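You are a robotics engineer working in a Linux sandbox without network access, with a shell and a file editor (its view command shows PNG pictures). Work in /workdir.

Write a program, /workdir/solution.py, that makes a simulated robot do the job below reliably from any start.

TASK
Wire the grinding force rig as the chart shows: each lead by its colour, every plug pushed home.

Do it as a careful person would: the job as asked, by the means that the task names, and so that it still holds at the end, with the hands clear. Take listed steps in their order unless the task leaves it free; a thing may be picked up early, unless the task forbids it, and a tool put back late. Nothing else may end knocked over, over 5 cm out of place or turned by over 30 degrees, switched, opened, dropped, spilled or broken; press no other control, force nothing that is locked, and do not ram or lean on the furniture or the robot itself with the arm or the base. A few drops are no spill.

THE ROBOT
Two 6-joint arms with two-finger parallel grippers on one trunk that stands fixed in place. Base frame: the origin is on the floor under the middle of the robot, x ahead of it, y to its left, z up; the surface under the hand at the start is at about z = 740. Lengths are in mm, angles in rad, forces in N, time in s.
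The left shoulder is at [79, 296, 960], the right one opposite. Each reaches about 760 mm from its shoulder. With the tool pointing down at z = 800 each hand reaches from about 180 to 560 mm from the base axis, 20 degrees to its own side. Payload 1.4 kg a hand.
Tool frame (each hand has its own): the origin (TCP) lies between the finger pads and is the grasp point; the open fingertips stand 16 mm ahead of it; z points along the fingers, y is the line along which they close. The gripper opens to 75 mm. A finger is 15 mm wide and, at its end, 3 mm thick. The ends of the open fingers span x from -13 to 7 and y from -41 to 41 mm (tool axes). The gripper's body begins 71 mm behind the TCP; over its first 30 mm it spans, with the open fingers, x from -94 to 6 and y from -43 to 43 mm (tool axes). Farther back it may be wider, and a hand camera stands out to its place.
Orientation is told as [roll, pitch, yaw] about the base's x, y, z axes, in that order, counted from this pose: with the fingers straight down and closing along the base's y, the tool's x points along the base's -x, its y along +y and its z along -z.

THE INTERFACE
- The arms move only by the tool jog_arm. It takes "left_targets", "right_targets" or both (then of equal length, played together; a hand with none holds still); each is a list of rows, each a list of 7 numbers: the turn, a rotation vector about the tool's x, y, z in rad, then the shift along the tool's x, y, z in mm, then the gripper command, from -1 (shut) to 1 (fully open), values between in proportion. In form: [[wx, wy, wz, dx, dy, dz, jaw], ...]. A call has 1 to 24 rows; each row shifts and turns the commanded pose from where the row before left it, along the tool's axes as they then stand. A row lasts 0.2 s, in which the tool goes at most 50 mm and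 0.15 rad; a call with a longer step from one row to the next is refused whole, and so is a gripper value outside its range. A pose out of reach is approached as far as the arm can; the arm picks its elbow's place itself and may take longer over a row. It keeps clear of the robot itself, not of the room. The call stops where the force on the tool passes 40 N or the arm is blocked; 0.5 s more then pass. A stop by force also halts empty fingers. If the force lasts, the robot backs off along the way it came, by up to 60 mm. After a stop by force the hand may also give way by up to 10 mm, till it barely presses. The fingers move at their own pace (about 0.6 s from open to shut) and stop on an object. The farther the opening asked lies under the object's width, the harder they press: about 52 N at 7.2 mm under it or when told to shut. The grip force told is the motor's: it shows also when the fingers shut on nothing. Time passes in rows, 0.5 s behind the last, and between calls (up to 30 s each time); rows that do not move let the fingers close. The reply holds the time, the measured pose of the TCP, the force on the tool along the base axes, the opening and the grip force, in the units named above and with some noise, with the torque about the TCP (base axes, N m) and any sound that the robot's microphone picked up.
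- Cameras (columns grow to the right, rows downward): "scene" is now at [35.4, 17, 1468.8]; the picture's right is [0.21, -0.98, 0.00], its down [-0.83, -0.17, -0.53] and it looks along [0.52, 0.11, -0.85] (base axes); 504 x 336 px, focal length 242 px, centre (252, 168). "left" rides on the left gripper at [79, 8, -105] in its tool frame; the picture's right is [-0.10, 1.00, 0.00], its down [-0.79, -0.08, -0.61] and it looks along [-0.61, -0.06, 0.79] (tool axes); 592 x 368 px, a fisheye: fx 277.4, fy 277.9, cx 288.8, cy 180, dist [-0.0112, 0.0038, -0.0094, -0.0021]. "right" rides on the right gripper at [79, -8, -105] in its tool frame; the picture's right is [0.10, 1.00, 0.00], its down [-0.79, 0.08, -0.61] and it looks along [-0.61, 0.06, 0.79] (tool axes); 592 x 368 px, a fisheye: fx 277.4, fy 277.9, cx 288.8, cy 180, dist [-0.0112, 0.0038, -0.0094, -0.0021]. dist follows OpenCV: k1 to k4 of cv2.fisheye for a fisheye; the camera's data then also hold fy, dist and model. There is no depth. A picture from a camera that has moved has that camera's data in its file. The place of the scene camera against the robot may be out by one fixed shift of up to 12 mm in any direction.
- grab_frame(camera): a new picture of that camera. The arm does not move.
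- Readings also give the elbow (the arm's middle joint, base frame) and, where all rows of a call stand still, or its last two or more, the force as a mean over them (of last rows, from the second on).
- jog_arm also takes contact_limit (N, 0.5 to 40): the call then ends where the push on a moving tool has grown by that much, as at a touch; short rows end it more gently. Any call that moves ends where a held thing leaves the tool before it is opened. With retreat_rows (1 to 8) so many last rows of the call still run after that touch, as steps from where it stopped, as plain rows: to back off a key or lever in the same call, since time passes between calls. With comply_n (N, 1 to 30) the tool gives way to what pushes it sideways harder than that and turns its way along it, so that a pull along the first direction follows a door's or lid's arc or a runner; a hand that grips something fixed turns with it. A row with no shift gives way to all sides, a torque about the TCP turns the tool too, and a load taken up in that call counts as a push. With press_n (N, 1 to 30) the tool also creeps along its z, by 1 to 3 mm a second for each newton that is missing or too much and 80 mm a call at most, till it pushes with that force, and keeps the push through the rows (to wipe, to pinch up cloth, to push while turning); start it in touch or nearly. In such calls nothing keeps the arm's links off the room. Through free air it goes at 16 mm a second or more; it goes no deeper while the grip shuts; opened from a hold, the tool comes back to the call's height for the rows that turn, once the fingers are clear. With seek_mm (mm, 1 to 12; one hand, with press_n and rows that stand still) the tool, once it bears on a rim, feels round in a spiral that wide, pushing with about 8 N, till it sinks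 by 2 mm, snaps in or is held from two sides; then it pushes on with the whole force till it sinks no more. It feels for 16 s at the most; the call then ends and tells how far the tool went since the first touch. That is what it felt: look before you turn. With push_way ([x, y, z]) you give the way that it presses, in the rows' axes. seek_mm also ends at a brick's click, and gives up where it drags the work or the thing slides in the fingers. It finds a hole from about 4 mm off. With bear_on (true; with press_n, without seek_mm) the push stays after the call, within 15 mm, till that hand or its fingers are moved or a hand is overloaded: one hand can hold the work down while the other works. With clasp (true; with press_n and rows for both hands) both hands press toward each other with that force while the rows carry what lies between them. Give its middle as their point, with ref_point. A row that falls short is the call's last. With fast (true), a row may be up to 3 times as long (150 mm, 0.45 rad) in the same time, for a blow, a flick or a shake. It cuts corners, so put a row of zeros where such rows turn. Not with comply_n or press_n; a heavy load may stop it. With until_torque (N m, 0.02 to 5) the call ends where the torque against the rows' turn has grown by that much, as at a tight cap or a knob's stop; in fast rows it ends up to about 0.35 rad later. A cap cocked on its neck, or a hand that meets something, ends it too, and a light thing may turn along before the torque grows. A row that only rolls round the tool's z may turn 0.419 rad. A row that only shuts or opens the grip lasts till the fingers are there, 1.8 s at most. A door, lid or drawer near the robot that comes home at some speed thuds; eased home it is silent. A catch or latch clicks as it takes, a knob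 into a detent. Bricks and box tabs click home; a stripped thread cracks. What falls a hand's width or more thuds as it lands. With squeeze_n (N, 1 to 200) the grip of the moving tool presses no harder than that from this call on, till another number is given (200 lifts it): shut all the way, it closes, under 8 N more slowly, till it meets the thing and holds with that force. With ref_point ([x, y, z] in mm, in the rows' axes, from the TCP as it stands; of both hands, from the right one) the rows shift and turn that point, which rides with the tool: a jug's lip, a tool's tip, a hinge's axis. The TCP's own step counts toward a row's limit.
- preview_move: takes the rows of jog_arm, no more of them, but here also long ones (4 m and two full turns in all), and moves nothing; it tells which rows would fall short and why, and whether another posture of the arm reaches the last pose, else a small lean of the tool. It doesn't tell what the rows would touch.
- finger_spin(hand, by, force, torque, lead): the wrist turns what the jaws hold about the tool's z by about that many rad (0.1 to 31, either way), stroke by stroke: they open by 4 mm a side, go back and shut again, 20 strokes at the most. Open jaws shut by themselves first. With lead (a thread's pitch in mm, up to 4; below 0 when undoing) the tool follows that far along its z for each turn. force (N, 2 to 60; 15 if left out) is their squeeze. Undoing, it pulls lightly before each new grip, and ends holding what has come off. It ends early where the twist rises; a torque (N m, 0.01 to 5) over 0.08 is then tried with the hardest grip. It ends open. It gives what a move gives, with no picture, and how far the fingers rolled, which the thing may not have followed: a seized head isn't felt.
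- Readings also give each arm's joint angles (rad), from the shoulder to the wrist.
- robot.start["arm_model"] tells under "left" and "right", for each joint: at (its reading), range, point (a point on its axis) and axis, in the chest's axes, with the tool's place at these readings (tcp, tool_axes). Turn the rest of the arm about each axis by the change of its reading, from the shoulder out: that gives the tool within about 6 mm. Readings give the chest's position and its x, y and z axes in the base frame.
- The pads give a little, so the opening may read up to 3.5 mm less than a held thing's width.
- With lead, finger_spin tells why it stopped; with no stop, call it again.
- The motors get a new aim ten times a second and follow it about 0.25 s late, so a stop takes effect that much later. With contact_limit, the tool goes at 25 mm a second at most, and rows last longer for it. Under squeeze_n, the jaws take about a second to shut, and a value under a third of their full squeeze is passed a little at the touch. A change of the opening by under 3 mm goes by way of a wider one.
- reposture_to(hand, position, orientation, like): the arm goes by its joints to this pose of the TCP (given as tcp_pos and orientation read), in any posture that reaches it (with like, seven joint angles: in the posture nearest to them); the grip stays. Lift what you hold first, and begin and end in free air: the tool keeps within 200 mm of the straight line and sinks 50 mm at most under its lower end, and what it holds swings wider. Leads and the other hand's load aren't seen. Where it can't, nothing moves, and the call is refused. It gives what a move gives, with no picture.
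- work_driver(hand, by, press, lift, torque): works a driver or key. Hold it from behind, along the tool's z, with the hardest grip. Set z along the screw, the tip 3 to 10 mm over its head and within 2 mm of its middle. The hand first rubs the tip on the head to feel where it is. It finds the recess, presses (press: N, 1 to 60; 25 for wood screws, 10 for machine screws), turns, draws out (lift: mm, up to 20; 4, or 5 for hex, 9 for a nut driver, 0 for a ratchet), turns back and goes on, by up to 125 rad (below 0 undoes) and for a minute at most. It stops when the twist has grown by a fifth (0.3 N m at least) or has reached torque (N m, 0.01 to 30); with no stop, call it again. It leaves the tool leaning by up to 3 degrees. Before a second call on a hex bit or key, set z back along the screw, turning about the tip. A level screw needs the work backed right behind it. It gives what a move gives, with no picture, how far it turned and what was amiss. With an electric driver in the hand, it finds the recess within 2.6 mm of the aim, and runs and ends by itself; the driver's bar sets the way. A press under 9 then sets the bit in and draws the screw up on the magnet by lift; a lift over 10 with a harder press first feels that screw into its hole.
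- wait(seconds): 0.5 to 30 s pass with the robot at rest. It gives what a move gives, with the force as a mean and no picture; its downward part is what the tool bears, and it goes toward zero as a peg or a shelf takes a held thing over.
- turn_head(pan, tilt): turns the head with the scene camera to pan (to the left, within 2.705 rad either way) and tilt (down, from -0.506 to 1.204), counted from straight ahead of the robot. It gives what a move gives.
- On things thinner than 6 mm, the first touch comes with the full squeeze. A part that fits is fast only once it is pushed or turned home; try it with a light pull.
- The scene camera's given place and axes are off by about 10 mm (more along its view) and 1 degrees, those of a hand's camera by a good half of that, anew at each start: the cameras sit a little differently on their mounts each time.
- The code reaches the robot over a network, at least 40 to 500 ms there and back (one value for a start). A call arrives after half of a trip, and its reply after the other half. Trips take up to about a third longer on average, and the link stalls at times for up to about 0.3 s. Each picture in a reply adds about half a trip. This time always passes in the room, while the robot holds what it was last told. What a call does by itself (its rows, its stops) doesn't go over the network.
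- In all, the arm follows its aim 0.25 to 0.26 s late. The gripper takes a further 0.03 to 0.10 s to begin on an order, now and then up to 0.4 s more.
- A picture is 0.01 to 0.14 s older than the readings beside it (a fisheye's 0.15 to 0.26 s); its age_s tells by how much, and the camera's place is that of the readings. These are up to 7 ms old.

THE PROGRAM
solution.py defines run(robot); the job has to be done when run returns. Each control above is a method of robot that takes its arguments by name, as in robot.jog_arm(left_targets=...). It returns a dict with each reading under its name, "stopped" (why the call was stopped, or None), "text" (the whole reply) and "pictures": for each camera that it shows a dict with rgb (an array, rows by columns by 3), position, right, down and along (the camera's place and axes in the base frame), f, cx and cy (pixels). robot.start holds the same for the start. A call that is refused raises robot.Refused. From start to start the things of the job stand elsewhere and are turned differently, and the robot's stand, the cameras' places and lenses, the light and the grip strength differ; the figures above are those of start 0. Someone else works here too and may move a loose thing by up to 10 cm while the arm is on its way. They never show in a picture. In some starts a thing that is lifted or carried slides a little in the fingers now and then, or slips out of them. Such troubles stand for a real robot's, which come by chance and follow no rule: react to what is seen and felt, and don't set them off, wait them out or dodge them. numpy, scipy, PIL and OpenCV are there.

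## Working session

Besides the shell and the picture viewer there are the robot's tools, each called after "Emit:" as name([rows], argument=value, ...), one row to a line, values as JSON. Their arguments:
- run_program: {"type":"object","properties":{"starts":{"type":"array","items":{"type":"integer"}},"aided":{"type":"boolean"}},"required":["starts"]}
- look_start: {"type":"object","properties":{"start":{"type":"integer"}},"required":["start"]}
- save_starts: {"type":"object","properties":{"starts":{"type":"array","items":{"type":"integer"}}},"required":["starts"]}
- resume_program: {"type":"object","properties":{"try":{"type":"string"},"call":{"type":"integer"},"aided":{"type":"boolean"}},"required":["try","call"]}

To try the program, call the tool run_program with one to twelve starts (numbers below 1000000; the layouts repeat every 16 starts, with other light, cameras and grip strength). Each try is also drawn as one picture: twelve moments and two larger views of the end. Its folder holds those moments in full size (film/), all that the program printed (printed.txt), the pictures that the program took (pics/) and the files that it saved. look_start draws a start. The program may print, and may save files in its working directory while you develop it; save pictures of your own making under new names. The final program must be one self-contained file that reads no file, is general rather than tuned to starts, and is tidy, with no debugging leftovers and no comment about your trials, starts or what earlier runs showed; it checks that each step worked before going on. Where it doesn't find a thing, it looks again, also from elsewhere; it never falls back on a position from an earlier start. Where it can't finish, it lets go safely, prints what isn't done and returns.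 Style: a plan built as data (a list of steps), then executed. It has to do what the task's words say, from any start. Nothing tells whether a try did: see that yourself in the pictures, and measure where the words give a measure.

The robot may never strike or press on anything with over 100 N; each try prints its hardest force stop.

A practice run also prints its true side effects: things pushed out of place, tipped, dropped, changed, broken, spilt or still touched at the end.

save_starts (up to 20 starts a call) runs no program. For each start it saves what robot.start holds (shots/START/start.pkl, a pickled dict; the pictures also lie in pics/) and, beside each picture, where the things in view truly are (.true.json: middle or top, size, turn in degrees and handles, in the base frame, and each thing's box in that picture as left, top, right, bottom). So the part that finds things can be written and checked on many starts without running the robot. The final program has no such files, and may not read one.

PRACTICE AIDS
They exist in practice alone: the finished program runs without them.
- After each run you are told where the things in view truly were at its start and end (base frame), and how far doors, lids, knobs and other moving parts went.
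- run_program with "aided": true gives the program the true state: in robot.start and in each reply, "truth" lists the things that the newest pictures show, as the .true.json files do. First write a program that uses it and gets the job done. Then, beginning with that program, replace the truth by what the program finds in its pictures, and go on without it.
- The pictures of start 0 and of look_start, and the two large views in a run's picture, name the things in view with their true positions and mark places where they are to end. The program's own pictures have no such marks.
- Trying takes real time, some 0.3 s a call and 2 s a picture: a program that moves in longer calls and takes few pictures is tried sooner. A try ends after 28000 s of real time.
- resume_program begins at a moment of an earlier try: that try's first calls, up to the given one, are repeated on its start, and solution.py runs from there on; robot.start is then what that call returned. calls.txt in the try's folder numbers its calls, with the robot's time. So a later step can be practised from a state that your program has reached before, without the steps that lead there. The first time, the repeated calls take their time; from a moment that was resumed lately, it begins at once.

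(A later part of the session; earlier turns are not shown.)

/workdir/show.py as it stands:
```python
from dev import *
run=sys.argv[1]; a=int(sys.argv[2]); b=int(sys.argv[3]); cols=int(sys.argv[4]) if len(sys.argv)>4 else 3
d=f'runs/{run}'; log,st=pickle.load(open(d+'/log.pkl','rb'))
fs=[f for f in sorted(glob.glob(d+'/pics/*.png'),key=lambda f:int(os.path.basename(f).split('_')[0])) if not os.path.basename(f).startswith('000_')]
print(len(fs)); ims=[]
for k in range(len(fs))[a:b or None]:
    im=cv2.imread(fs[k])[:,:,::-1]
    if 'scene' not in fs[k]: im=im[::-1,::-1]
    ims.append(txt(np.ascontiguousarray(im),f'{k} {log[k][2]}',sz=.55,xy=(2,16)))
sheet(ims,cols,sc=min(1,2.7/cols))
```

```bash
cd /workdir && sed -n 330,600p src/p6_job.py
```

```text
    def pinches(self, arm, bench, colour, plug):
        """Places and grasps to move a lead's end by: its barrel, or its cable from there on."""
        parts = [(plug.centre, plug.yaw, 26, 7, 24)] if plug.score > 0 else []
        for spot, yaw in sorted(bench.strands(colour), key=lambda strand: apart(strand[0], plug.centre)):
            toward = unit(plug.centre - spot)
            yaw += np.pi * (toward @ heading(yaw) < 0)
            if 45 < apart(spot, plug.centre) < 190 and toward @ heading(plug.yaw) > 0.3 and toward @ heading(yaw) > 0.6:
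                parts.append((spot, yaw, 18, 3, 14))
        for spot, yaw, opening, radius, ahead in parts:
            if bench.clutter(colour, spot, yaw, opening, radius, ahead) <= 8:
                for about, pitch in product((0, np.pi), (0.0, 0.35, 0.65)):
                    grasps = (Grasp(wrap(yaw + about), pitch, roll, opening) for roll in (0, 0.2, -0.2, 0.4, -0.4))
                    grasp = next((grasp for grasp in grasps if self.fits(arm, spot, grasp)), None)
                    if grasp:
                        yield spot, grasp

    def places(self, bench, colour, plug, spot):
        """Where a pinched spot might go and how far it might turn, to lay the plug free; the nearest first."""
        reach, anchor = apart(spot, plug.centre), self.anchor(colour)
        steps = np.arange(-210, 211, 15.0)
        targets, room = plane_grid(plug.centre, heading(0), rightward(0), steps, steps), bench.room(colour, plug, reach + 50)
        options = []
        for spin in np.linspace(-2.0, 2.0, 11):
            ahead = heading(plug.yaw + spin)
            spots = targets + turn(spin * UP) @ (spot - plug.centre)
            free = np.min([bench.at(room, targets + along * ahead) for along in (-15, 0, 20)], 0)
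            cost = apart(spots, spot) + 45 * abs(spin) + 5 * np.maximum(35 - free, 0)
            allowed = (free > 17) & (targets[..., 0] > BENCH_EDGE + 50) & (self.rig.distance(targets) > 55)
            if anchor is not None:
                allowed &= apart(spots, anchor) < max(self.lengths[colour] - reach - 70, apart(spot, anchor) - 10)
                cost += 40 * np.maximum(abs(wrap(bearing(spots - anchor) - plug.yaw - spin)) - 0.8, 0)
            allowed &= apart(targets, plug.centre) + 60 * abs(spin) > 35
            options += [(c, target, new, spin) for c, target, new in zip(cost[allowed], targets[allowed], spots[allowed])]
        return [option[1:] for option in sorted(options, key=lambda option: option[0])]

    def shift(self, arm, bench, colour, plug):
        """Lift a lead by its end and lay it down where its plug can be taken."""
        pinches = list(islice(self.pinches(arm, bench, colour, plug), 12))
        if not pinches:
            raise Trouble(f"there is no free place to pinch the {colour} lead")
        wide = self.look_down(arm, np.array([min(plug.centre[0], 350.0), plug.centre[1], LYING_Z]), 300)
        ways = ((spot, grasp, target, new, grasp._replace(yaw=grasp.yaw + spin)) for count in (40, 400)
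                for spot, grasp in pinches for target, new, spin in self.places(wide, colour, plug, spot)[:count]
                if self.fits(arm, target, Grasp(plug.yaw + spin, PITCH, 0, 26), 15)
                and self.fits(arm, target, Grasp(plug.yaw + spin + 0.3 * np.sign(wrap(plug.yaw + spin)), PITCH, 0, 26)))
        way = next((way for way in ways if self.fits(arm, way[3], way[4])), None)
        if way is None:
            raise Trouble(f"there is no free place for the {colour} plug")
        spot, grasp, target, new, laid = way
        reach = apart(spot, plug.centre)
        print('   SHIFT', colour, spot, reach, grasp, '->', target, round(np.degrees(laid.yaw - grasp.yaw)), 'call', self.robot.n) #D
        arm.opening = grasp.opening
        self.travel(arm, grasp_pose(spot, grasp, 38), rest=0)
        self.close_on(arm, spot, grasp)
        print('   width', arm.width) #D
        if arm.width < 1.5:
            raise Trouble(f"the fingers missed the {colour} lead")
        height = 35 + 0.4 * reach
        back = spot + 40 * unit(spot - plug.centre)
        drawn = [grasp_pose(back, grasp, 15)] if reach and self.fits(arm, back, grasp) else []
        arm.go(*drawn, grasp_pose(back if drawn else spot, grasp, height), rest=0, step=12)
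        arm.look() #D
        self.loose[colour] = [other for other in self.loose[colour] if apart(other.centre, plug.centre) > 30]
        self.loose[colour].insert(0, Plug(target, plug.yaw + laid.yaw - grasp.yaw, 0.5))
        self.travel(arm, grasp_pose(new + 0.3 * (target - new), laid, height), rest=0)
        arm.go(grasp_pose(new, laid, 2), step=12)
        arm.set_opening(laid.opening + 6)
        arm.go(grasp_pose(new, laid, 45), rest=0, step=15)

    # ------------------------------------------------------------ plugging in

    def sight_socket(self, arm, hold, socket, roll, gap):
        """Hold the plug this far before its socket and look between the fingers; return the ring's place and the hold."""
        device, label = socket
        camera = arm.camera_mount(arm.errors)[0]
        for aside in (0, 4, -4):
            point, yaw = self.rig.socket(socket)
            ring = hold.tip + gap * hold.axis
            aside += camera[1] * (1 - np.linalg.norm(ring - camera) / np.linalg.norm(hold.centre - camera))
            goal = point - aside * attitude(yaw, hold.pitch, roll)[:, 1] - 4 * UP
            self.travel(arm, hold.pose(goal - (gap + 6) * heading(yaw), yaw, roll), hold, rest=0)
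            arm.creep(hold.tip, goal, heading(yaw), (gap + 3, gap))
            self.check_grip(arm, self.colour_of(socket))
            view = arm.look()
            self.robot.extra.append(('aim', len(self.robot.log) - 1, socket, gap, point, yaw)) #D
            hold = hold.as_seen(view)
            pixel = ring_near(view, point, yaw, 7)
            print('   ring score', round(view.ring_score, 2)) #D
            sightings = [seen for seen in self.rig.sightings(view) if seen.device == device and self.rig.misplaced(seen) < 8]
            if pixel is not None:
                sightings.append(Sighting(view, device, np.array([RIG[device].sockets[label]], float), pixel[None]))
            if sightings:
                self.rig.follow(sightings)
            if pixel is not None:
                point, yaw = self.rig.socket(socket)
                print('   ring', view.on_plane(pixel, point, heading(yaw)) - point, point - self.robot.extra[-1][4]) #D
                return view.on_plane(pixel, point, heading(yaw)), hold
        self.doubtful.add(device)
        raise Trouble(f"socket {label} of the {device} is not where it was")

    @staticmethod
    def colour_of(socket):
        return next(colour for colour, sockets in CHART.items() if socket in sockets)

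    def push_home(self, arm, hold, point, yaw, roll):
        """Feed the pin in and rock the plug under a growing push; True once it is fast, else it is drawn out again."""
        inward = heading(yaw)

        def depth():
            return (arm.where(hold.tip) - point) @ inward

        def pushing(depth, force, swing=0.0, nod=0.0):
            q = arm.aim(*hold.pose(point + depth * inward, yaw + 0.07 * swing, roll, 0.06 * nod), arm.slack)
            return q + arm.lead_for(q, force * inward, hold.tip)

        def state(): #D
            d = arm.where(hold.tip) - point #D
            return np.array([d @ inward, d @ rightward(yaw), d[2]]), arm.width #D
        short, aside = arm.creep(hold.tip, point, inward, (26, 17, 11, 7.5, 4.5))
        print('   before', *state()) #D
        if short > 5 or aside > 4:
            raise Trouble("something holds the plug back")
        arm.snapped = False
        arm.creep(hold.tip, point, inward, (2, -0.5, -3))
        print('   in', *state()) #D
        for force in (6, 8.5, 10.5, 12):
            if arm.snapped or depth() > DEPTH_HOME + 8 or arm.width < PLUG_WIDTH - 1.5 or force > 9 and depth() < 3:
                break
            reached = min(depth() + 1, DEPTH_HOME)
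            arm.trace([pushing(reached, force, *rock) for rock in ROCKING])
            print('   push', force, *state()) #D
        reached = depth() - 2
        arm.trace([pushing(reached, force) for force in (5, 2, 0, 0)])
        print('   rest', *state()) #D
        if arm.snapped:
            return True
        arm.look() #D
        arm.trace([pushing(reached - 2 * k, -1, *rock) for k, rock in enumerate(ROCKING)])
        print('   out', *state()) #D
        if depth() > DEPTH_HOME - 3:
            arm.trace([pushing(depth(), 0)] * 2)
            return True
        return False

    def plug_in(self, arm, hold, colour, socket):
        """Put the held plug into its socket, let go and see that it stays."""
        point, yaw = self.rig.socket(socket)
        roll = max((0, 0.15, -0.15, 0.3, -0.3), key=lambda roll: min(8, self.clearance(
            [hold.pose(point + depth * heading(yaw), yaw, roll) for depth in (-60, -25, 10)], 24)) - abs(roll))
        hold = self.sight_socket(arm, hold, socket, roll, 80)[1]
        for aside, above in ((0, 0), (0, 0), (0, 1.8), (0, -1.8), (1.8, 0), (-1.8, 0)):
            point, hold = self.sight_socket(arm, hold, socket, roll, 42)
            yaw = self.rig.socket(socket)[1]
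            if abs(hold.pitch - PITCH - 0.04) > 0.15:
                raise Trouble(f"the {colour} plug has turned in the fingers")
            if self.push_home(arm, hold, point + aside * rightward(yaw) + above * UP, yaw, roll):
                break
        else:
            raise Trouble(f"the {colour} plug does not go in")
        arm.set_opening(24.0)
        p, rot = arm.pose
        arm.go((p + 25 * UP - 4 * heading(yaw), rot), (p + 55 * UP - 25 * heading(yaw), rot), step=15)
        self.robot.extra.append(('home', len(self.robot.log), socket, colour, point, yaw)) #D
        if not seated(arm.look(), point, yaw, colour):
            raise Trouble(f"the {colour} plug did not stay in")
        self.rig.plugged[socket] = colour

    def pairings(self, colour):
        """Each loose end with its socket; first the one whose move disturbs the other end least."""
        sockets = self.free_sockets(colour)
        plugs = sorted(self.loose[colour][:len(sockets)], key=lambda plug: -plug.centre[1])
        if len(plugs) == 1:
            return [(plugs[0], sockets[0 if np.sin(plugs[0].yaw) > 0 else -1])]

        def disturbance(end):
            point, yaw = self.rig.socket(sockets[end])
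            span = apart(point - 120 * heading(yaw), plugs[1 - end].centre)
            return max(span - 0.9 * self.lengths[colour], 0.7 * (0.5 * self.lengths[colour] - span))

        return [(plugs[end], sockets[end]) for end in sorted(range(len(plugs)), key=disturbance)]

    def connect(self, colour):
        """Plug in one more end of a lead, shifting it first if it cannot be taken as it lies."""
        if not self.free_sockets(colour):
            return
        arm, shifts = self.use(side_for(CHART[colour])), 0
        for _ in range(6):
            for device in self.doubtful & set(DEVICES_OF[arm.side]):
                self.relocate(arm, device)
            if not self.loose[colour]:
                self.find(arm, colour)
            blocked = []
            for guess, socket in self.pairings(colour):
                bench, plug = self.examine(arm, colour, guess)
                if plug is None or self.doubtful & set(DEVICES_OF[arm.side]):
                    continue
                print(colour, socket, plug.centre, round(np.degrees(plug.yaw)), plug.score, 'call', self.robot.n, 'pic', len(self.robot.log) - 1) #D
                grasp = self.choose_grasp(arm, bench, colour, plug, 8 if shifts < 3 else 60)
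                if grasp and (shifts or self.misses[colour] % 3 < 2):
                    self.misses[colour] += 1
                    hold = self.take(arm, colour, plug, grasp)
                    self.drag(colour, plug, socket)
                    self.plug_in(arm, hold, colour, socket)
                    self.misses[colour] = 0
                    return
                blocked.append((bench, plug))
            if blocked:
                shifts += 1
                self.shift(arm, blocked[-1][0], colour, blocked[-1][1])
        raise Trouble(f"no end of the {colour} lead can be taken")

    def drag(self, colour, taken, socket):
        """Forget a plug that has been taken, and guess where it will drag the lead's other end."""
        point, yaw = self.rig.socket(socket)
        held = (point - 110 * heading(yaw)) * [1, 1, 0] + LYING_Z * UP
        others = [plug for plug in self.loose[colour] if apart(plug.centre, taken.centre) > 30]
        self.loose[colour] = [
            plug._replace(centre=held + unit(plug.centre - held) * min(apart(plug.centre, held), 0.9 * self.lengths[colour]))
            for plug in others[:len(self.free_sockets(colour)) - 1]]

    # ------------------------------------------------------------ the plan

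    def wiring_plan(self):
        """A step for each plug still loose. Leads near the devices go first, before other cables hang over them."""
        def nearness(colour):
            return np.mean([plug.centre[0] for plug in self.loose[colour][:2]] or [0])

        colours = sorted((colour for colour in CHART if side_for(CHART[colour]) in self.surveyed), key=nearness, reverse=True)
        return [Step(self.connect, (colour,), 4) for colour in colours for _ in self.free_sockets(colour)]

    def execute(self, plan):
        for action, arguments, tries in plan:
            for _ in range(tries):
                try:
                    action(*arguments)
                    break
                except (Trouble, self.robot.Refused) as trouble:
                    print(f"{action.__name__} {' '.join(arguments)}: {trouble}")
                    print('TROUBLE', action.__name__, arguments, trouble, file=self.robot.out) #D
                    for arm in self.arms.values():
                        with suppress(Trouble, self.robot.Refused):
                            self.let_go(arm)


def run(robot):
    job = Job(robot)
    job.execute([Step(action, (side,), 3) for side in DEVICES_OF for action in (job.survey, job.search)])
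    for _ in range(3):
        plan = job.wiring_plan()
        if plan:
            job.execute(plan + [Step(job.inspect, (side,), 2) for side in sorted(job.surveyed)])
    job.execute([Step(job.park, (side,), 3) for side in DEVICES_OF])
    for colour in CHART:
        for device, label in job.free_sockets(colour):
            print(f"Not done: the {colour} lead is not in socket {label} of the {device}.")
            print('NOT DONE', colour, device, label, file=robot.out) #D
```

```bash
cd /workdir && ls runs | tail -8; cat runs/027_start1/trace.txt | cut -c1-260
```

```text
023_start1
024_start1
025_start1
026_start1
027_start0
027_start1
027_start4
027_start6
left 8 16 [0.4  0.57 0.99 1.39] {'force plate': array([527.93, 388.92,  -0.36]), 'amplifier': array([474.81, 136.84,  -0.16]), 'logger': array([471.08, -88.24,  -0.01])}
{'red': [([433.0, 517.0], 87, 0.71), ([420.0, 106.0], -92, 0.67)], 'green': [([361.0, 73.0], -95, 0.71), ([395.0, 483.0], 85, 0.7)], 'blue': [([285.0, 514.0], 90, 0.77), ([295.0, 100.0], -89, 0.72)], 'white': [], 'yellow': [([331.0, -24.0], 93, 0.59)]}
right 10 22 [0.21 0.45 0.74 0.85] {'force plate': array([527.93, 388.92,  -0.36]), 'amplifier': array([477.75, 140.56,  -0.15]), 'logger': array([475.41, -84.87,  -0.  ]), 'heat probe': array([ 514.39, -242.21,    0.  ])}
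{'red': [([433.0, 517.0], 87, 0.71), ([420.0, 106.0], -92, 0.67)], 'green': [([365.0, 78.0], -94, 0.76), ([395.0, 483.0], 85, 0.7)], 'blue': [([285.0, 514.0], 90, 0.77), ([300.0, 105.0], -88, 0.76)], 'white': [([459.0, -295.0], -81, 0.68), ([418.0, -13.0], 99,
white ('logger', 'FORCE') [ 457.74 -297.55  746.  ] -81 0.7533624 call 52 pic 24
   clutter 26 0
   near 1.3 1.0 1.4 0.6118586
   down [-1.34 -0.18  0.95] -2.5
   hold 1.5 1.5 1.56
   hold 0.0 0.0 1.68
   ring score 0.6
   ring [-0.   -0.1   0.12] [ 0.28 -1.24  0.  ]
   hold 0.0 0.0 1.67
   ring score 0.48
   ring [-0.   -0.35  0.3 ] [ 0.74 -0.76  0.  ]
   before [-5.15  0.68 -0.77] 11.9
   in [0.43 0.12 0.97] 11.9
   push 6 [4.39 0.85 2.96] 11.7
      ! 82 heard: snap
   push 8.5 [9.44 1.53 2.95] 11.7
   rest [ 5.61 -2.18  1.31] 11.7
   seated white 0.76 -0.37
white ('amplifier', 'OUT') [448.06 115.95 746.  ] 56 0.6267704 call 90 pic 31
   clutter 26 69
   clutter 23 51
   clutter 20 34
   SHIFT white [423.76  70.54 746.  ] 51.50553182260658 Grasp(yaw=np.float64(1.3089969389957474), pitch=0.0, roll=-0.2, opening=18) -> [388.06 145.95 746.  ] 23 call 92
   down [ 6.42  9.34 15.23] -2.5
   width 0.0
connect white: the fingers missed the white lead
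white ('amplifier', 'OUT') [447.05 113.37 746.  ] 59 0.5679593 call 104 pic 33
   clutter 26 94
   clutter 23 71
   clutter 20 49
   SHIFT white [424.96  71.74 746.  ] 47.127572650374404 Grasp(yaw=np.float64(1.3089969389957474), pitch=0.0, roll=-0.4, opening=18) -> [387.05 128.37 746.  ] 23 call 106
   down [1.53 0.86 1.58] -2.5
   width 2.9
white ('amplifier', 'OUT') [382.47 132.65 746.  ] 83 0.8756874 call 123 pic 36
   clutter 26 0
   near 2.6 -5.2 1.7 0.7588058
   down [0.28 0.54 1.81] -2.5
   hold 1.0 1.5 1.01
   hold 0.25 -0.25 1.4
   ring score 0.43
   ring [0.  0.  0.4] [ 1.54 -2.56  0.  ]
   hold 0.5 -0.25 1.1
   ring score 0.5
   ring [-0.01 -0.08 -0.26] [-0.34 -0.08  0.  ]
   before [-4.6  -0.15  0.75] 12.4
   in [-0.43 -0.64 -0.65] 12.4
   push 6 [5.22 1.05 2.65] 12.4
      ! 153 heard: snap
   push 8.5 [10.7   2.43  2.28] 12.4
   rest [ 6.54 -1.66  1.81] 12.4
   seated white 0.76 -0.39
red ('amplifier', 'B') [416.1  106.06 746.  ] -98 0.72366107 call 160 pic 42
   clutter 26 0
   near 5.5 -0.9 -1.1 0.7290918
   down [ 1.29 -0.47  1.98] -2.5
   hold 2.0 1.5 2.92
   hold -0.25 -0.25 2.93
   ring score 0.45
   ring [-0.01 -0.05 -0.37] [-0.78 -2.16  0.  ]
   hold 0.0 -0.25 2.42
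   ring score 0.32
   ring [ 0.01  0.09 -1.47] [-1.03  1.82  0.  ]
   before [-4.87 -0.18 -0.38] 11.7
   in [ 1.58 -1.22  0.44] 11.7
   push 6 [ 6.91 -2.94  2.39] 11.7
      ! 190 heard: snap
   push 8.5 [11.74 -3.54  2.87] 11.7
   rest [ 9.66 -1.72  1.02] 11.7
   seated red 0.88 -0.51
red ('force plate', 'X') [431.66 515.2  746.  ] 66 0.78455114 call 196 pic 48
   clutter 26 0
   near -0.6 -0.1 -0.4 0.823569
   down [-0.61 -0.01 -0.06] -2.5
   hold 0.0 0.75 2.65
   hold 0.5 0.25 2.45
   ring score 0.46
   ring [0.04 0.11 0.28] [-0.89  0.76  0.  ]
   hold -0.5 0.0 2.28
   ring score 0.47
   ring [0.1  0.27 0.1 ] [-0.74  0.75  0.  ]
   before [-4.79  0.45 -0.33] 11.7
   in [-0.1  -1.06  0.08] 11.7
   push 6 [5.51 0.47 1.94] 11.7
      ! 226 heard: snap
   push 8.5 [9.86 0.11 2.16] 11.7
   rest [ 7.55 -1.63  0.95] 11.7
   seated red 0.88 -0.42
green ('amplifier', 'C') [352.58  76.01 746.  ] -100 0.70712066 call 232 pic 54
   clutter 26 0
   near 6.3 -0.2 -0.3 0.76514006
   down [-0.24 -0.03  1.84] -2.5
   hold 0.75 1.25 2.79
   hold -0.25 0.0 2.4
   ring score 0.48
   ring [-0.   -0.01 -0.64] [-0.39 -0.84  0.  ]
   hold 0.5 -0.25 1.72
   ring score 0.4
   ring [ 0.01  0.07 -0.24] [0.85 0.46 0.  ]
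   before [-4.13 -0.07  1.41] 11.9
   in [-3.15 -1.03 -3.52] 11.9
   push 6 [-0.87 -3.18  0.32] 11.7
      ! 262 heard: snap
   push 8.5 [ 7.13 -3.95  2.76] 11.7
   rest [ 5.41 -1.41  1.05] 11.7
   seated green 0.82 -0.33
green ('force plate', 'Y') [393.39 481.49 746.  ] 71 0.751315 call 268 pic 60
   clutter 26 0
   near -0.5 -0.9 0.3 0.82989025
   down [-0.84 -0.2  -0.15] -2.5
   hold -0.5 0.5 2.27
   hold 0.5 0.0 2.0
   ring score 0.48
   ring [-0.   -0.01  0.27] [ 0.08 -0.29  0.  ]
   hold -0.25 0.0 2.0
   ring score 0.5
   ring [0.07 0.17 0.58] [-1.18  0.84  0.  ]
   before [-4.03 -0.51  0.5 ] 11.7
   in [ 1.1  -0.83 -0.11] 11.7
   push 6 [7.12 0.21 0.9 ] 11.7
      ! 298 heard: snap
   push 8.5 [12.87  0.09  1.59] 11.7
   rest [10.9  -0.86 -0.1 ] 11.7
   seated green 0.88 -0.23
yellow ('heat probe', 'OUT') [ 354.18 -306.89  746.  ] -85 0.7821051 call 305 pic 66
   clutter 26 0
   near 4.2 1.9 -1.6 0.8014882
   down [0.01 0.08 1.9 ] -2.5
   hold 0.5 1.25 3.43
   hold -0.25 0.25 2.99
   ring score 0.36
   ring [-0.01 -0.06 -0.69] [-0.92 -2.71  0.  ]
   hold 0.25 -0.25 1.52
   ring score 0.42
   ring [0.   0.02 0.04] [0.17 0.76 0.  ]
   before [-3.92 -0.93  0.01] 11.9
   in [0.3  0.26 0.28] 11.9
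   push 6 [5.2 0.7 1.9] 11.9
      ! 335 heard: snap
   push 8.5 [10.21  1.    2.56] 11.9
   rest [ 7.72 -1.35  0.86] 11.9
   seated yellow 1.0 0.01
yellow ('logger', 'HEAT') [338.29 -30.11 746.  ] 104 0.7807692 call 341 pic 72
   clutter 26 0
   near 2.4 -0.7 -0.0 0.79961765
   down [0.51 1.62 3.83] -2.5
   hold -3.5 -3.0 3.91
   hold 0.25 0.0 3.33
   ring score 0.59
   ring [0.   0.01 0.37] [ 0.3 -0.9  0. ]
   hold 0.75 0.0 2.34
   ring score 0.58
   ring [-0.   -0.01 -0.05] [-0.04  0.2   0.  ]
   before [-4.06 -0.33 -0.74] 11.7
   in [ 0.24  0.22 -0.35] 11.7
   push 6 [5.9  0.26 2.78] 11.7
      ! 371 heard: snap
   push 8.5 [10.99  0.83  3.45] 11.7
   rest [ 7.78 -2.71  1.5 ] 11.7
   seated yellow 0.82 -0.41
blue ('force plate', 'Z') [285.88 512.87 746.  ] 90 0.7508725 call 378 pic 78
   clutter 26 0
   near 3.6 -2.5 2.1 0.78812426
   down [-1.22 -0.21  0.14] -2.5
   hold -0.25 1.0 2.7
   hold 0.25 0.0 2.34
   ring score 0.31
   ring [-0.   -0.01  0.64] [ 0.29 -0.47  0.  ]
   hold 0.0 0.0 2.08
   ring score 0.49
   ring [-0.   -0.    0.09] [ 0.06 -0.06  0.  ]
   before [-4.08  0.1   0.95] 11.7
   in [ 2.27 -2.24 -0.1 ] 11.7
   push 6 [ 7.18 -0.72  1.23] 11.7
      ! 408 heard: snap
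   push 8.5 [12.69 -0.73  2.32] 11.7
   rest [10.74 -1.42  0.35] 11.7
   seated blue 0.88 -1.76
blue ('amplifier', 'A') [298.27  90.33 746.  ] -85 0.7452814 call 414 pic 84
   clutter 26 0
   near 5.3 0.4 -0.4 0.8024644
   down [-1.53 -1.08  1.98] -2.5
      ! 424 stopped in row 1 (left hand): the force on the tool passed its limit at 40 N (the readings are from after the stop); the commanded pose is now the measured one
   hold 0.25 0.5 2.97
   hold 0.0 0.0 2.01
   ring score 0.49
   ring [ 0.    0.   -1.43] [-1.58  0.42  0.  ]
   hold 1.0 -0.25 1.79
   ring score 0.49
   ring [-0.   -0.01 -0.55] [-0.85 -0.29  0.  ]
   before [-4.73  0.14 -0.23] 11.7
   in [ 0.83 -0.63 -0.86] 11.7
   push 6 [ 7.04 -3.39  3.12] 11.7
      ! 444 heard: snap
   push 8.5 [12.45 -2.65  3.61] 11.7
   rest [10.66 -1.64  1.73] 11.7
   seated blue 1.0 -2.36
   seated red 0.71 -0.33
   seated green 0.85 -0.17
   seated blue 0.94 -1.64
   seated red 0.94 -0.46
   seated green 0.78 -0.29
   seated blue 0.96 -0.07
   seated yellow 1.0 0.01
   seated white 0.8 -0.39
   seated yellow 0.94 -0.58
   seated white 0.76 -0.44
```

```bash
cd /workdir && cat runs/027_start0/trace.txt | cut -c1-220 | grep -v "^   \(before\|in\|push\|rest\|ring\|hold\|seated\|down\) " | head -330
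```

```text
left 8 16 [0.43 0.68 2.04 3.17] {'force plate': array([553.92, 385.6 ,  -0.12]), 'amplifier': array([498.22, 134.21,   0.05]), 'logger': array([490.22, -83.99,   0.08]), 'heat probe': array([ 492.76, -247.39,    0.  ])}
{'red': [([456.0, 134.0], -89, 0.69), ([464.0, 545.0], 89, 0.66)], 'green': [([307.0, 391.0], 94, 0.77), ([338.0, -18.0], -85, 0.68)], 'blue': [([299.0, 98.0], -85, 0.76), ([386.0, 483.0], 90, 0.7), ([316.0, 269.0], 61, 
right 10 24 [0.29 0.92 1.09 1.83] {'force plate': array([553.92, 385.6 ,  -0.12]), 'amplifier': array([495.63, 139.26,   0.08]), 'logger': array([493.42, -80.68,   0.1 ]), 'heat probe': array([ 502.47, -246.99,    0.  ])
{'red': [([456.0, 134.0], -89, 0.69), ([464.0, 545.0], 89, 0.66)], 'green': [([307.0, 391.0], 94, 0.77), ([339.0, -16.0], -85, 0.64)], 'blue': [([298.0, 103.0], -83, 0.73), ([386.0, 483.0], 90, 0.7), ([316.0, 269.0], 61,
red ('force plate', 'X') [462.93 545.25 746.  ] 90 0.7215358 call 53 pic 24
   clutter 26 0
   near -2.4 -3.4 0.1 0.8162494
      ! 83 heard: snap
red ('amplifier', 'B') [458.57 118.69 746.  ] -68 0.7364642 call 89 pic 30
   clutter 26 0
   near 2.7 0.2 -0.4 0.82648057
      ! 99 stopped in row 1 (left hand): the force on the tool passed its limit at 40 N (the readings are from after the stop); the commanded pose is now the measured one
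connect red: the fingers do not hold the red plug's barrel (opening 15.2 mm)
red ('amplifier', 'B') [425.38 118.67 746.  ] -71 0.73112965 call 106 pic 33
   clutter 26 0
   near 1.9 1.3 -0.3 0.82234776
      ! 136 heard: snap
yellow ('logger', 'HEAT') [ 438.51 -207.55  746.  ] 85 0.43515077 call 143 pic 39
   clutter 26 214
   clutter 23 203
   clutter 20 158
yellow ('heat probe', 'OUT') [ 454.54 -314.84  746.  ] -88 0.7262314 call 145 pic 40
   clutter 26 0
   near 1.1 -0.4 0.1 0.79454494
      ! 175 heard: snap
yellow ('logger', 'HEAT') [ 420.65 -221.16  746.  ] -44 0.4470192 call 183 pic 47
   clutter 26 13
   clutter 23 4
   near -4.2 0.7 -21.0 0.43095422
connect yellow: the yellow plug is no longer where it was
yellow ('logger', 'HEAT') [446.45 -21.7  746.  ] 61 0.64159137 call 187 pic 49
   clutter 26 50
   clutter 23 47
   clutter 20 35
connect yellow: there is no free place to pinch the yellow lead
yellow ('logger', 'HEAT') [446.1  -22.34 746.  ] 62 0.62399703 call 189 pic 50
   clutter 26 52
   clutter 23 45
   clutter 20 37
connect yellow: there is no free place to pinch the yellow lead
yellow ('logger', 'HEAT') [446.55 -22.33 746.  ] 61 0.6256108 call 191 pic 51
   clutter 26 55
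   clutter 23 50
   clutter 20 38
connect yellow: there is no free place to pinch the yellow lead
white ('logger', 'FORCE') [ 448.42 -206.49  746.  ] -80 0.4685438 call 193 pic 52
   clutter 26 45
   clutter 23 35
   clutter 20 26
white ('amplifier', 'OUT') [418.03  66.3  746.  ] 97 0.7379977 call 195 pic 53
   clutter 26 0
   near 0.8 -2.9 2.6 0.40013638
      ! 225 heard: snap
white ('logger', 'FORCE') [ 423.2  -178.99  746.  ] -72 0.87280405 call 231 pic 59
   clutter 26 0
   near 3.7 3.9 0.8 0.6777825
      ! 261 heard: snap
blue ('force plate', 'Z') [386.38 482.   746.  ] 88 0.74507004 call 268 pic 65
   clutter 26 0
   near -0.0 -3.2 1.5 0.78907406
      ! 298 heard: snap
blue ('amplifier', 'A') [296.95  80.69 746.  ] -90 0.7453598 call 304 pic 71
   clutter 26 0
   near 9.3 0.0 0.1 0.76227134
      ! 314 stopped in row 1 (left hand): the force on the tool passed its limit at 40 N (the readings are from after the stop); the commanded pose is now the measured one
      ! 334 heard: snap
green ('amplifier', 'C') [340.05 -17.41 746.  ] -85 0.6653249 call 340 pic 77
   clutter 26 0
   near 5.2 1.2 -0.9 0.7758907
      ! 370 heard: snap
green ('force plate', 'Y') [309.55 394.04 746.  ] 75 0.7207303 call 376 pic 83
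   clutter 26 0
   near 0.9 -3.1 -0.6 0.80749553
      ! 406 heard: snap
yellow ('logger', 'HEAT') [445.02 -24.18 746.  ] 61 0.7097 call 423 pic 94
   clutter 26 0
   clutter 23 0
   clutter 20 0
   SHIFT yellow [445.02 -24.18 746.  ] 0.0 Grasp(yaw=np.float64(1.0714584857829852), pitch=0.0, roll=-0.4, opening=26) -> [370.02 -99.18 746.  ] 0 call 425
   width 0.0
connect yellow: the fingers missed the yellow lead
yellow ('logger', 'HEAT') [448.74 -25.13 746.  ] 60 0.6561211 call 438 pic 96
   clutter 26 0
   clutter 23 0
   clutter 20 0
   SHIFT yellow [448.74 -25.13 746.  ] 0.0 Grasp(yaw=np.float64(1.0421562203209689), pitch=0.0, roll=-0.4, opening=26) -> [ 373.74 -100.13  746.  ] 23 call 440
   width 11.0
      ! 450 stopped in row 4 (right hand): the held thing left the tool; the commanded pose is now the measured one
connect yellow: the right arm was stopped: stopped in row 4 (right hand): the held thing left the tool; the commanded pose is now the measured one
yellow ('logger', 'HEAT') [447.15 -24.96 746.  ] 60 0.67844224 call 454 pic 98
   clutter 26 0
   clutter 23 0
   clutter 20 0
   SHIFT yellow [447.15 -24.96 746.  ] 0.0 Grasp(yaw=np.float64(1.0467350356945424), pitch=0.0, roll=-0.4, opening=26) -> [372.15 -99.96 746.  ] 23 call 456
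   width 0.0
connect yellow: the fingers missed the yellow lead
yellow ('logger', 'HEAT') [436.27 -21.99 746.  ] 67 0.7642224 call 469 pic 100
   clutter 26 0
   clutter 23 0
   clutter 20 0
   SHIFT yellow [436.27 -21.99 746.  ] 0.0 Grasp(yaw=np.float64(1.1779813082632486), pitch=0.0, roll=-0.2, opening=26) -> [361.27 -96.99 746.  ] 0 call 471
   width 12.3
   relocate logger
   moved [ -1.19 -11.12  -0.06]
yellow ('logger', 'HEAT') [378.38 -29.12 746.  ] 78 0.7684896 call 496 pic 107
   clutter 26 0
   near -5.9 1.0 2.2 0.70005476
      ! 517 heard: pop
connect yellow: something holds the plug back
   UNSEATED ('amplifier', 'OUT')
   relocate amplifier
   moved [0.16 2.09 0.01]
white ('amplifier', 'OUT') [456.99  44.97 746.  ] 64 0.5202267 call 554 pic 124
   clutter 26 0
   near -18.9 1.5 37.2 0.4039443
connect white: the white plug is no longer where it was
white ('amplifier', 'OUT') [456.37  45.58 746.  ] 65 0.44886023 call 558 pic 126
   clutter 26 0
   near -17.6 2.4 35.8 0.4013134
connect white: the white plug is no longer where it was
white ('amplifier', 'OUT') [456.04  44.99 746.  ] 63 0.39542523 call 562 pic 128
   clutter 26 0
   SHIFT white [456.04  44.99 746.  ] 0.0 Grasp(yaw=np.float64(1.1067877627530454), pitch=0.35, roll=-0.2, opening=26) -> [411.04  44.99 746.  ] 0 call 564
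   width 12.7
white ('amplifier', 'OUT') [417.74  51.49 746.  ] 92 0.54714715 call 585 pic 133
   clutter 26 0
   near -22.2 -4.6 25.0 0.41126898
connect white: the white plug is no longer where it was
white ('amplifier', 'OUT') [417.11  51.66 746.  ] 90 0.5043409 call 589 pic 135
   clutter 26 0
   near -30.4 -2.6 33.0 0.43622828
connect white: the white plug is no longer where it was
yellow ('logger', 'HEAT') [ 433.83 -104.01  746.  ] 13 0.46516794 call 593 pic 137
   clutter 26 105
   clutter 23 94
   clutter 20 72
   SHIFT yellow [ 380.32 -129.55  746.  ] 59.29804865355703 Grasp(yaw=np.float64(0.7853981633974478), pitch=0.0, roll=0, opening=18) -> [373.83 -74.01 746.  ] 69 call 595
   width 2.1
yellow ('logger', 'HEAT') [ 365.2  -128.53  746.  ] 75 0.3946419 call 612 pic 140
   clutter 26 0
   near 0.6 -1.7 2.2 0.41620374
connect yellow: the fingers do not hold the yellow plug's barrel (opening 2.1 mm)
yellow ('logger', 'HEAT') [ 421.66 -111.1   746.  ] -18 0.71369594 call 627 pic 142
   clutter 26 39
   clutter 23 32
   clutter 20 22
connect yellow: there is no free place to pinch the yellow lead
yellow ('logger', 'HEAT') [ 422.17 -111.4   746.  ] -18 0.71703404 call 629 pic 143
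   clutter 26 35
   clutter 23 28
   clutter 20 19
connect yellow: there is no free place to pinch the yellow lead
yellow ('logger', 'HEAT') [ 422.32 -111.59  746.  ] -18 0.7123276 call 631 pic 144
   clutter 26 37
   clutter 23 27
   clutter 20 20
connect yellow: there is no free place to pinch the yellow lead
Not done: the white lead is not in socket OUT of the amplifier.
Not done: the yellow lead is not in socket HEAT of the logger.
```

```bash
cd /workdir && ls runs/027_start1 && sed -n 415,428p runs/027_start1/calls.txt | cut -c1-330; sed -n 92,102p runs/027_start0/calls.txt | cut -c1-330; cat runs/027_start4/trace.txt | cut -c1-200 | grep -v "^   \(before\|in\|push\|rest\|seated\|down\|clutter\) " | head -150
```

```text
calls.txt
extra.pkl
film
film.png
log.pkl
pics
printed.txt
solution.py
trace.txt
415 476.8 s jog_arm
416 476.8 s grab_frame
417 477.7 s jog_arm
418 478.5 s jog_arm
419 479.2 s jog_arm
420 480.0 s jog_arm
421 480.7 s jog_arm
422 481.5 s jog_arm
423 482.3 s jog_arm
424 483.1 s jog_arm
425 484.7 s jog_arm
426 484.7 s grab_frame
427 488.0 s jog_arm
428 488.7 s jog_arm
92 128.0 s jog_arm
93 128.8 s jog_arm
94 129.6 s jog_arm
95 130.3 s jog_arm
96 131.1 s jog_arm
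97 131.9 s jog_arm
98 132.7 s jog_arm
99 133.6 s jog_arm
100 135.0 s jog_arm
101 136.2 s jog_arm
102 137.4 s jog_arm
left 8 14 [0.32 0.41 0.46 0.59] {'force plate': array([559.96, 356.4 ,   0.58]), 'amplifier': array([526.83, 122.25,  -0.01])}
{'red': [([479.0, 135.0], -100, 0.69), ([558.0, 534.0], 80, 0.62)], 'green': [([419.0, 56.0], -89, 0.67), ([416.0, 467.0], 91, 0.62)], 'blue': [([315.0, 132.0], -100, 0.75), ([388.0, 536.0], 81, 0.72)
right 10 24 [0.24 0.54 0.79 2.19] {'force plate': array([559.96, 356.4 ,   0.58]), 'amplifier': array([523.46, 124.53,  -0.01]), 'heat probe': array([ 553.68, -250.26,   -0.  ]), 'logger': array([512.
{'red': [([479.0, 135.0], -100, 0.69), ([558.0, 534.0], 80, 0.62)], 'green': [([416.0, 63.0], -89, 0.68), ([416.0, 467.0], 91, 0.62)], 'blue': [([388.0, 536.0], 81, 0.72), ([313.0, 143.0], -99, 0.71)]
red ('force plate', 'X') [562.34 532.07 746.  ] 79 0.7386348 call 53 pic 24
red ('amplifier', 'B') [479.18 133.36 746.  ] -101 0.7391604 call 55 pic 25
   SHIFT red [479.18 133.36 746.  ] 0.0 Grasp(yaw=np.float64(-1.7689740928250093), pitch=0.0, roll=0.2, opening=26) -> [449.18 133.36 746.  ] 23 call 57
   width 12.2
red ('force plate', 'X') [561.09 533.87 746.  ] 79 0.7439985 call 74 pic 28
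red ('amplifier', 'B') [448.31 145.02 746.  ] -98 0.7466304 call 76 pic 29
   near 1.2 -0.1 -0.8 0.7860349
   hold 0.5 0.0 2.34
   hold 4.0 -0.25 1.51
   ring score -0.03
      ! 94 stopped in row 1 (left hand): the force on the tool passed its limit at 40 N (the readings are from after the stop); the commanded pose is now the measured one
connect red: the left arm was stopped: stopped in row 1 (left hand): the force on the tool passed its limit at 40 N (the readings are from after the stop); the commanded pose is now the measured one
red ('force plate', 'X') [555.47 504.88 746.  ] 77 0.73932076 call 99 pic 33
   SHIFT red [555.47 504.88 746.  ] 0.0 Grasp(yaw=np.float64(1.3510120055822465), pitch=0.0, roll=-0.2, opening=26) -> [510.47 534.88 746.  ] -23 call 101
   width 12.2
red ('force plate', 'X') [520.95 502.27 746.  ] 77 0.7463787 call 118 pic 36
   SHIFT red [520.95 502.27 746.  ] 0.0 Grasp(yaw=np.float64(1.3516361596710489), pitch=0.0, roll=0, opening=26) -> [475.95 532.27 746.  ] 0 call 120
   width 0.0
connect red: the fingers missed the red lead
red ('force plate', 'X') [504.89 499.13 746.  ] 94 0.7476897 call 133 pic 38
   SHIFT red [504.89 499.13 746.  ] 0.0 Grasp(yaw=np.float64(1.6416806163027369), pitch=0.0, roll=0, opening=26) -> [459.89 514.13 746.  ] -23 call 135
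   width 11.9
red ('force plate', 'X') [482.3  480.97 746.  ] 106 0.74923426 call 152 pic 41
   SHIFT red [482.3  480.97 746.  ] 0.0 Grasp(yaw=np.float64(1.8529379153357919), pitch=0.0, roll=0, opening=26) -> [452.3  465.97 746.  ] -23 call 154
   width 11.9
red ('force plate', 'X') [474.26 468.67 746.  ] 106 0.7309994 call 171 pic 44
   SHIFT red [474.26 468.67 746.  ] 0.0 Grasp(yaw=np.float64(1.8572357510282629), pitch=0.0, roll=0, opening=26) -> [444.26 423.67 746.  ] -23 call 173
   width 11.9
red ('force plate', 'X') [464.8  436.84 746.  ] 121 0.7391304 call 190 pic 47
   SHIFT red [464.8  436.84 746.  ] 0.0 Grasp(yaw=np.float64(2.11938869461793), pitch=0.0, roll=0, opening=26) -> [449.8  391.84 746.  ] -46 call 192
   width 11.9
   relocate force plate
   moved [-1.84 -7.32  0.06]
red ('amplifier', 'B') [421.06 147.6  746.  ] 160 0.72932756 call 219 pic 55
red ('force plate', 'X') [467.54 426.06 746.  ] 115 0.73952156 call 221 pic 56
   SHIFT red [467.54 426.06 746.  ] 0.0 Grasp(yaw=np.float64(1.9991939289580944), pitch=0.0, roll=0, opening=26) -> [437.54 411.06 746.  ] -23 call 223
   width 11.9
connect red: no end of the red lead can be taken
red ('amplifier', 'B') [421.06 147.6  746.  ] 161 0.7208357 call 240 pic 59
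red ('force plate', 'X') [466.36 427.29 746.  ] 115 0.7297931 call 242 pic 60
   SHIFT red [466.36 427.29 746.  ] 0.0 Grasp(yaw=np.float64(2.0136826080641335), pitch=0.0, roll=0, opening=26) -> [436.36 412.29 746.  ] -23 call 244
   width 11.9
red ('amplifier', 'B') [421.06 147.39 746.  ] 161 0.71942025 call 261 pic 63
red ('force plate', 'X') [466.45 425.31 746.  ] 119 0.7287697 call 263 pic 64
   SHIFT red [466.45 425.31 746.  ] 0.0 Grasp(yaw=np.float64(2.0787068534732995), pitch=0.0, roll=0, opening=26) -> [331.45 425.31 746.  ] -23 call 265
   width 11.9
   relocate force plate
   moved [0. 0. 0.]
   relocate force plate
   moved [0. 0. 0.]
   relocate force plate
   moved [ -0.15 -23.72   0.18]
red ('amplifier', 'B') [474.54 132.13 746.  ] 173 0.75965893 call 328 pic 90
red ('force plate', 'X') [421.28 417.78 746.  ] 96 0.7716364 call 330 pic 91
   SHIFT red [466.06 395.39 746.  ] 50.064762160241 Grasp(yaw=np.float64(0.0), pitch=0.65, roll=0, opening=18) -> [376.28 402.78 746.  ] 0 call 332
   width 1.4
connect red: the fingers missed the red lead
red ('amplifier', 'B') [474.95 132.64 746.  ] 173 0.7595558 call 345 pic 93
red ('force plate', 'X') [420.2  418.29 746.  ] 97 0.77641755 call 347 pic 94
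   SHIFT red [466.52 394.52 746.  ] 52.06242686940665 Grasp(yaw=np.float64(0.0), pitch=0.65, roll=0, opening=18) -> [375.2  418.29 746.  ] 0 call 349
   width 1.4
connect red: the fingers missed the red lead
red ('amplifier', 'B') [475.2  132.38 746.  ] 173 0.7546785 call 362 pic 96
red ('force plate', 'X') [419.7  416.58 746.  ] 101 0.77878696 call 364 pic 97
   SHIFT red [462.82 393.63 746.  ] 48.846846861991054 Grasp(yaw=np.float64(0.0), pitch=0.35, roll=-0.2, opening=18) -> [374.7  431.58 746.  ] 0 call 366
   width 1.4
connect red: the fingers missed the red lead
red ('amplifier', 'B') [474.98 132.85 746.  ] 172 0.76220316 call 379 pic 99
red ('force plate', 'X') [416.86 408.52 746.  ] 107 0.78110284 call 381 pic 100
   SHIFT red [471.2  392.89 746.  ] 56.536465374783425 Grasp(yaw=np.float64(0.13089969389957457), pitch=0.65, roll=0, opening=18) -> [371.86 408.52 746.  ] -23 call 383
   width 1.4
connect red: the fingers missed the red lead
red ('amplifier', 'B') [474.98 132.3  746.  ] 173 0.75410235 call 396 pic 102
red ('force plate', 'X') [417.02 408.23 746.  ] 109 0.77795917 call 398 pic 103
   SHIFT red [459.42 391.35 746.  ] 45.63460869166014 Grasp(yaw=np.float64(0.13089969389957545), pitch=0.35, roll=-0.2, opening=18) -> [372.02 408.23 746.  ] -23 call 400
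   width 1.8
red ('amplifier', 'B') [478.92 131.58 746.  ] 177 0.69245374 call 417 pic 106
red ('force plate', 'X') [426.05 423.29 746.  ] 80 0.7274435 call 421 pic 108
   SHIFT red [453.82 385.19 746.  ] 47.139361924254985 Grasp(yaw=np.float64(-0.26179938779914913), pitch=0.35, roll=0, opening=18) -> [366.05 408.29 746.  ] 0 call 423
   width 0.0
connect red: the fingers missed the red lead
green ('amplifier', 'C') [416.49  56.07 746.  ] -85 0.68959826 call 436 pic 110
   near 4.0 1.8 -0.9 0.7753465
   hold -0.5 0.0 2.4
   hold -0.25 -0.25 1.7
   ring score 0.44
   ring [0.   0.21 0.62] [3.08 0.29 0.  ]
   hold 0.0 -0.25 1.27
   ring score 0.31
   ring [0.   0.13 0.1 ] [1.47 0.48 0.  ]
      ! 466 heard: snap
green ('force plate', 'Y') [412.57 435.5  746.  ] 70 0.72510934 call 472 pic 116
   SHIFT green [396.93 389.33 746.  ] 48.74516544128244 Grasp(yaw=np.float64(1.3089969389957474), pitch=0.0, roll=0, opening=18) -> [382.57 420.5  746.  ] 23 call 474
   width 1.8
green ('force plate', 'Y') [390.11 411.41 746.  ] 92 0.7060495 call 491 pic 119
   near 7.9 -0.8 1.3 0.7475774
   hold 0.5 1.25 1.61
   hold 0.0 0.0 1.38
   ring score 0.43
   ring [ 0.08 -0.07  1.  ] [ 3.28 -3.22  0.  ]
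   hold 0.0 -0.25 1.37
   ring score 0.51
   ring [ 0.41 -0.36  1.61] [1.32 0.72 0.  ]
   out [-32.24   8.37 -14.75] 11.5
   hold 0.25 0.0 1.42
   ring score 0.54
   ring [ 0.37 -0.33  0.97] [-0.77  0.2   0.  ]
   out [-5.07  3.15 -0.23] 11.5
   hold 0.25 0.0 1.48
   ring score 0.55
   ring [ 0.38 -0.33  0.79] [-0.36 -0.63  0.  ]
   out [-38.21   6.66 -17.94] 11.5
   hold 0.0 0.0 1.45
   ring score 0.49
   ring [ 0.25 -0.22  0.98] [-0.28  0.07  0.  ]
   out [-37.42   6.89 -17.92] 11.5
   hold 0.0 0.0 1.35
   ring score 0.55
   ring [ 0.3  -0.25  1.24] [0.76 0.01 0.  ]
   out [-37.22   7.16 -14.91] 11.5
   hold 0.0 0.0 1.44
   ring score 0.49
   ring [ 0.28 -0.24  0.74] [-1.05  0.13  0.  ]
      ! 607 heard: snap
yellow ('logger', 'HEAT') [372.07  91.7  746.  ] 94 0.7124443 call 614 pic 135
   near 5.6 -0.5 1.1 0.75068253
   hold 0.5 0.5 2.72
   hold 0.5 -0.25 2.13
   ring score 0.56
   ring [-0.    0.04 -0.33] [ 0.75 -2.41  0.  ]
   hold 0.25 -0.25 1.68
   ring score 0.56
   ring [ 0.01 -0.11 -0.18] [-0.12 -0.43  0.  ]
      ! 644 heard: snap
yellow ('heat probe', 'OUT') [ 406.38 -145.72  746.  ] -160 0.4631434 call 650 pic 141
   SHIFT yellow [ 406.38 -145.72  746.  ] 0.0 Grasp(yaw=np.float64(0.35411417970326786), pitch=0.0, roll=0, opening=26) -> [ 391.38 -130.72  746.  ] -92 call 652
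   width 1.1
connect yellow: the fingers missed the yellow lead
yellow ('heat probe', 'OUT') [ 425.15 -288.87  746.  ] -44 0.77696735 call 665 pic 143
   near 2.9 1.1 -2.1 0.76760495
   hold -0.25 1.25 2.21
   hold 0.5 0.0 1.43
   ring score 0.34
   ring [ 0.01 -0.02 -0.34] [ 0.13 -1.03  0.  ]
   hold 0.5 -0.25 0.7
   ring score 0.41
```

View /workdir/runs/027_start0/film.png

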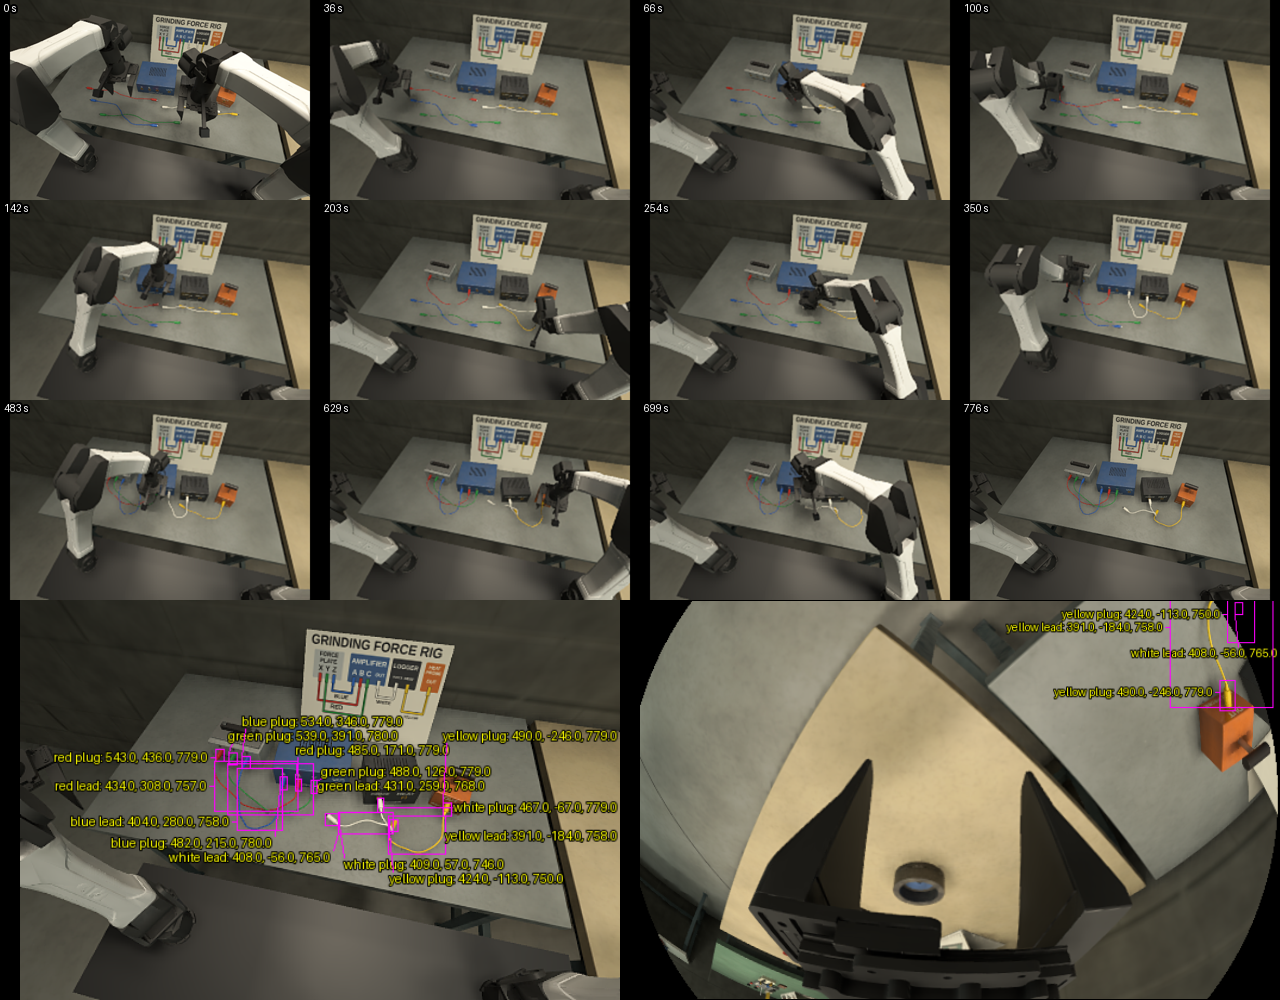

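```bash
cd /workdir && python show.py 027_start4 24 42 3
```

```text
443
```

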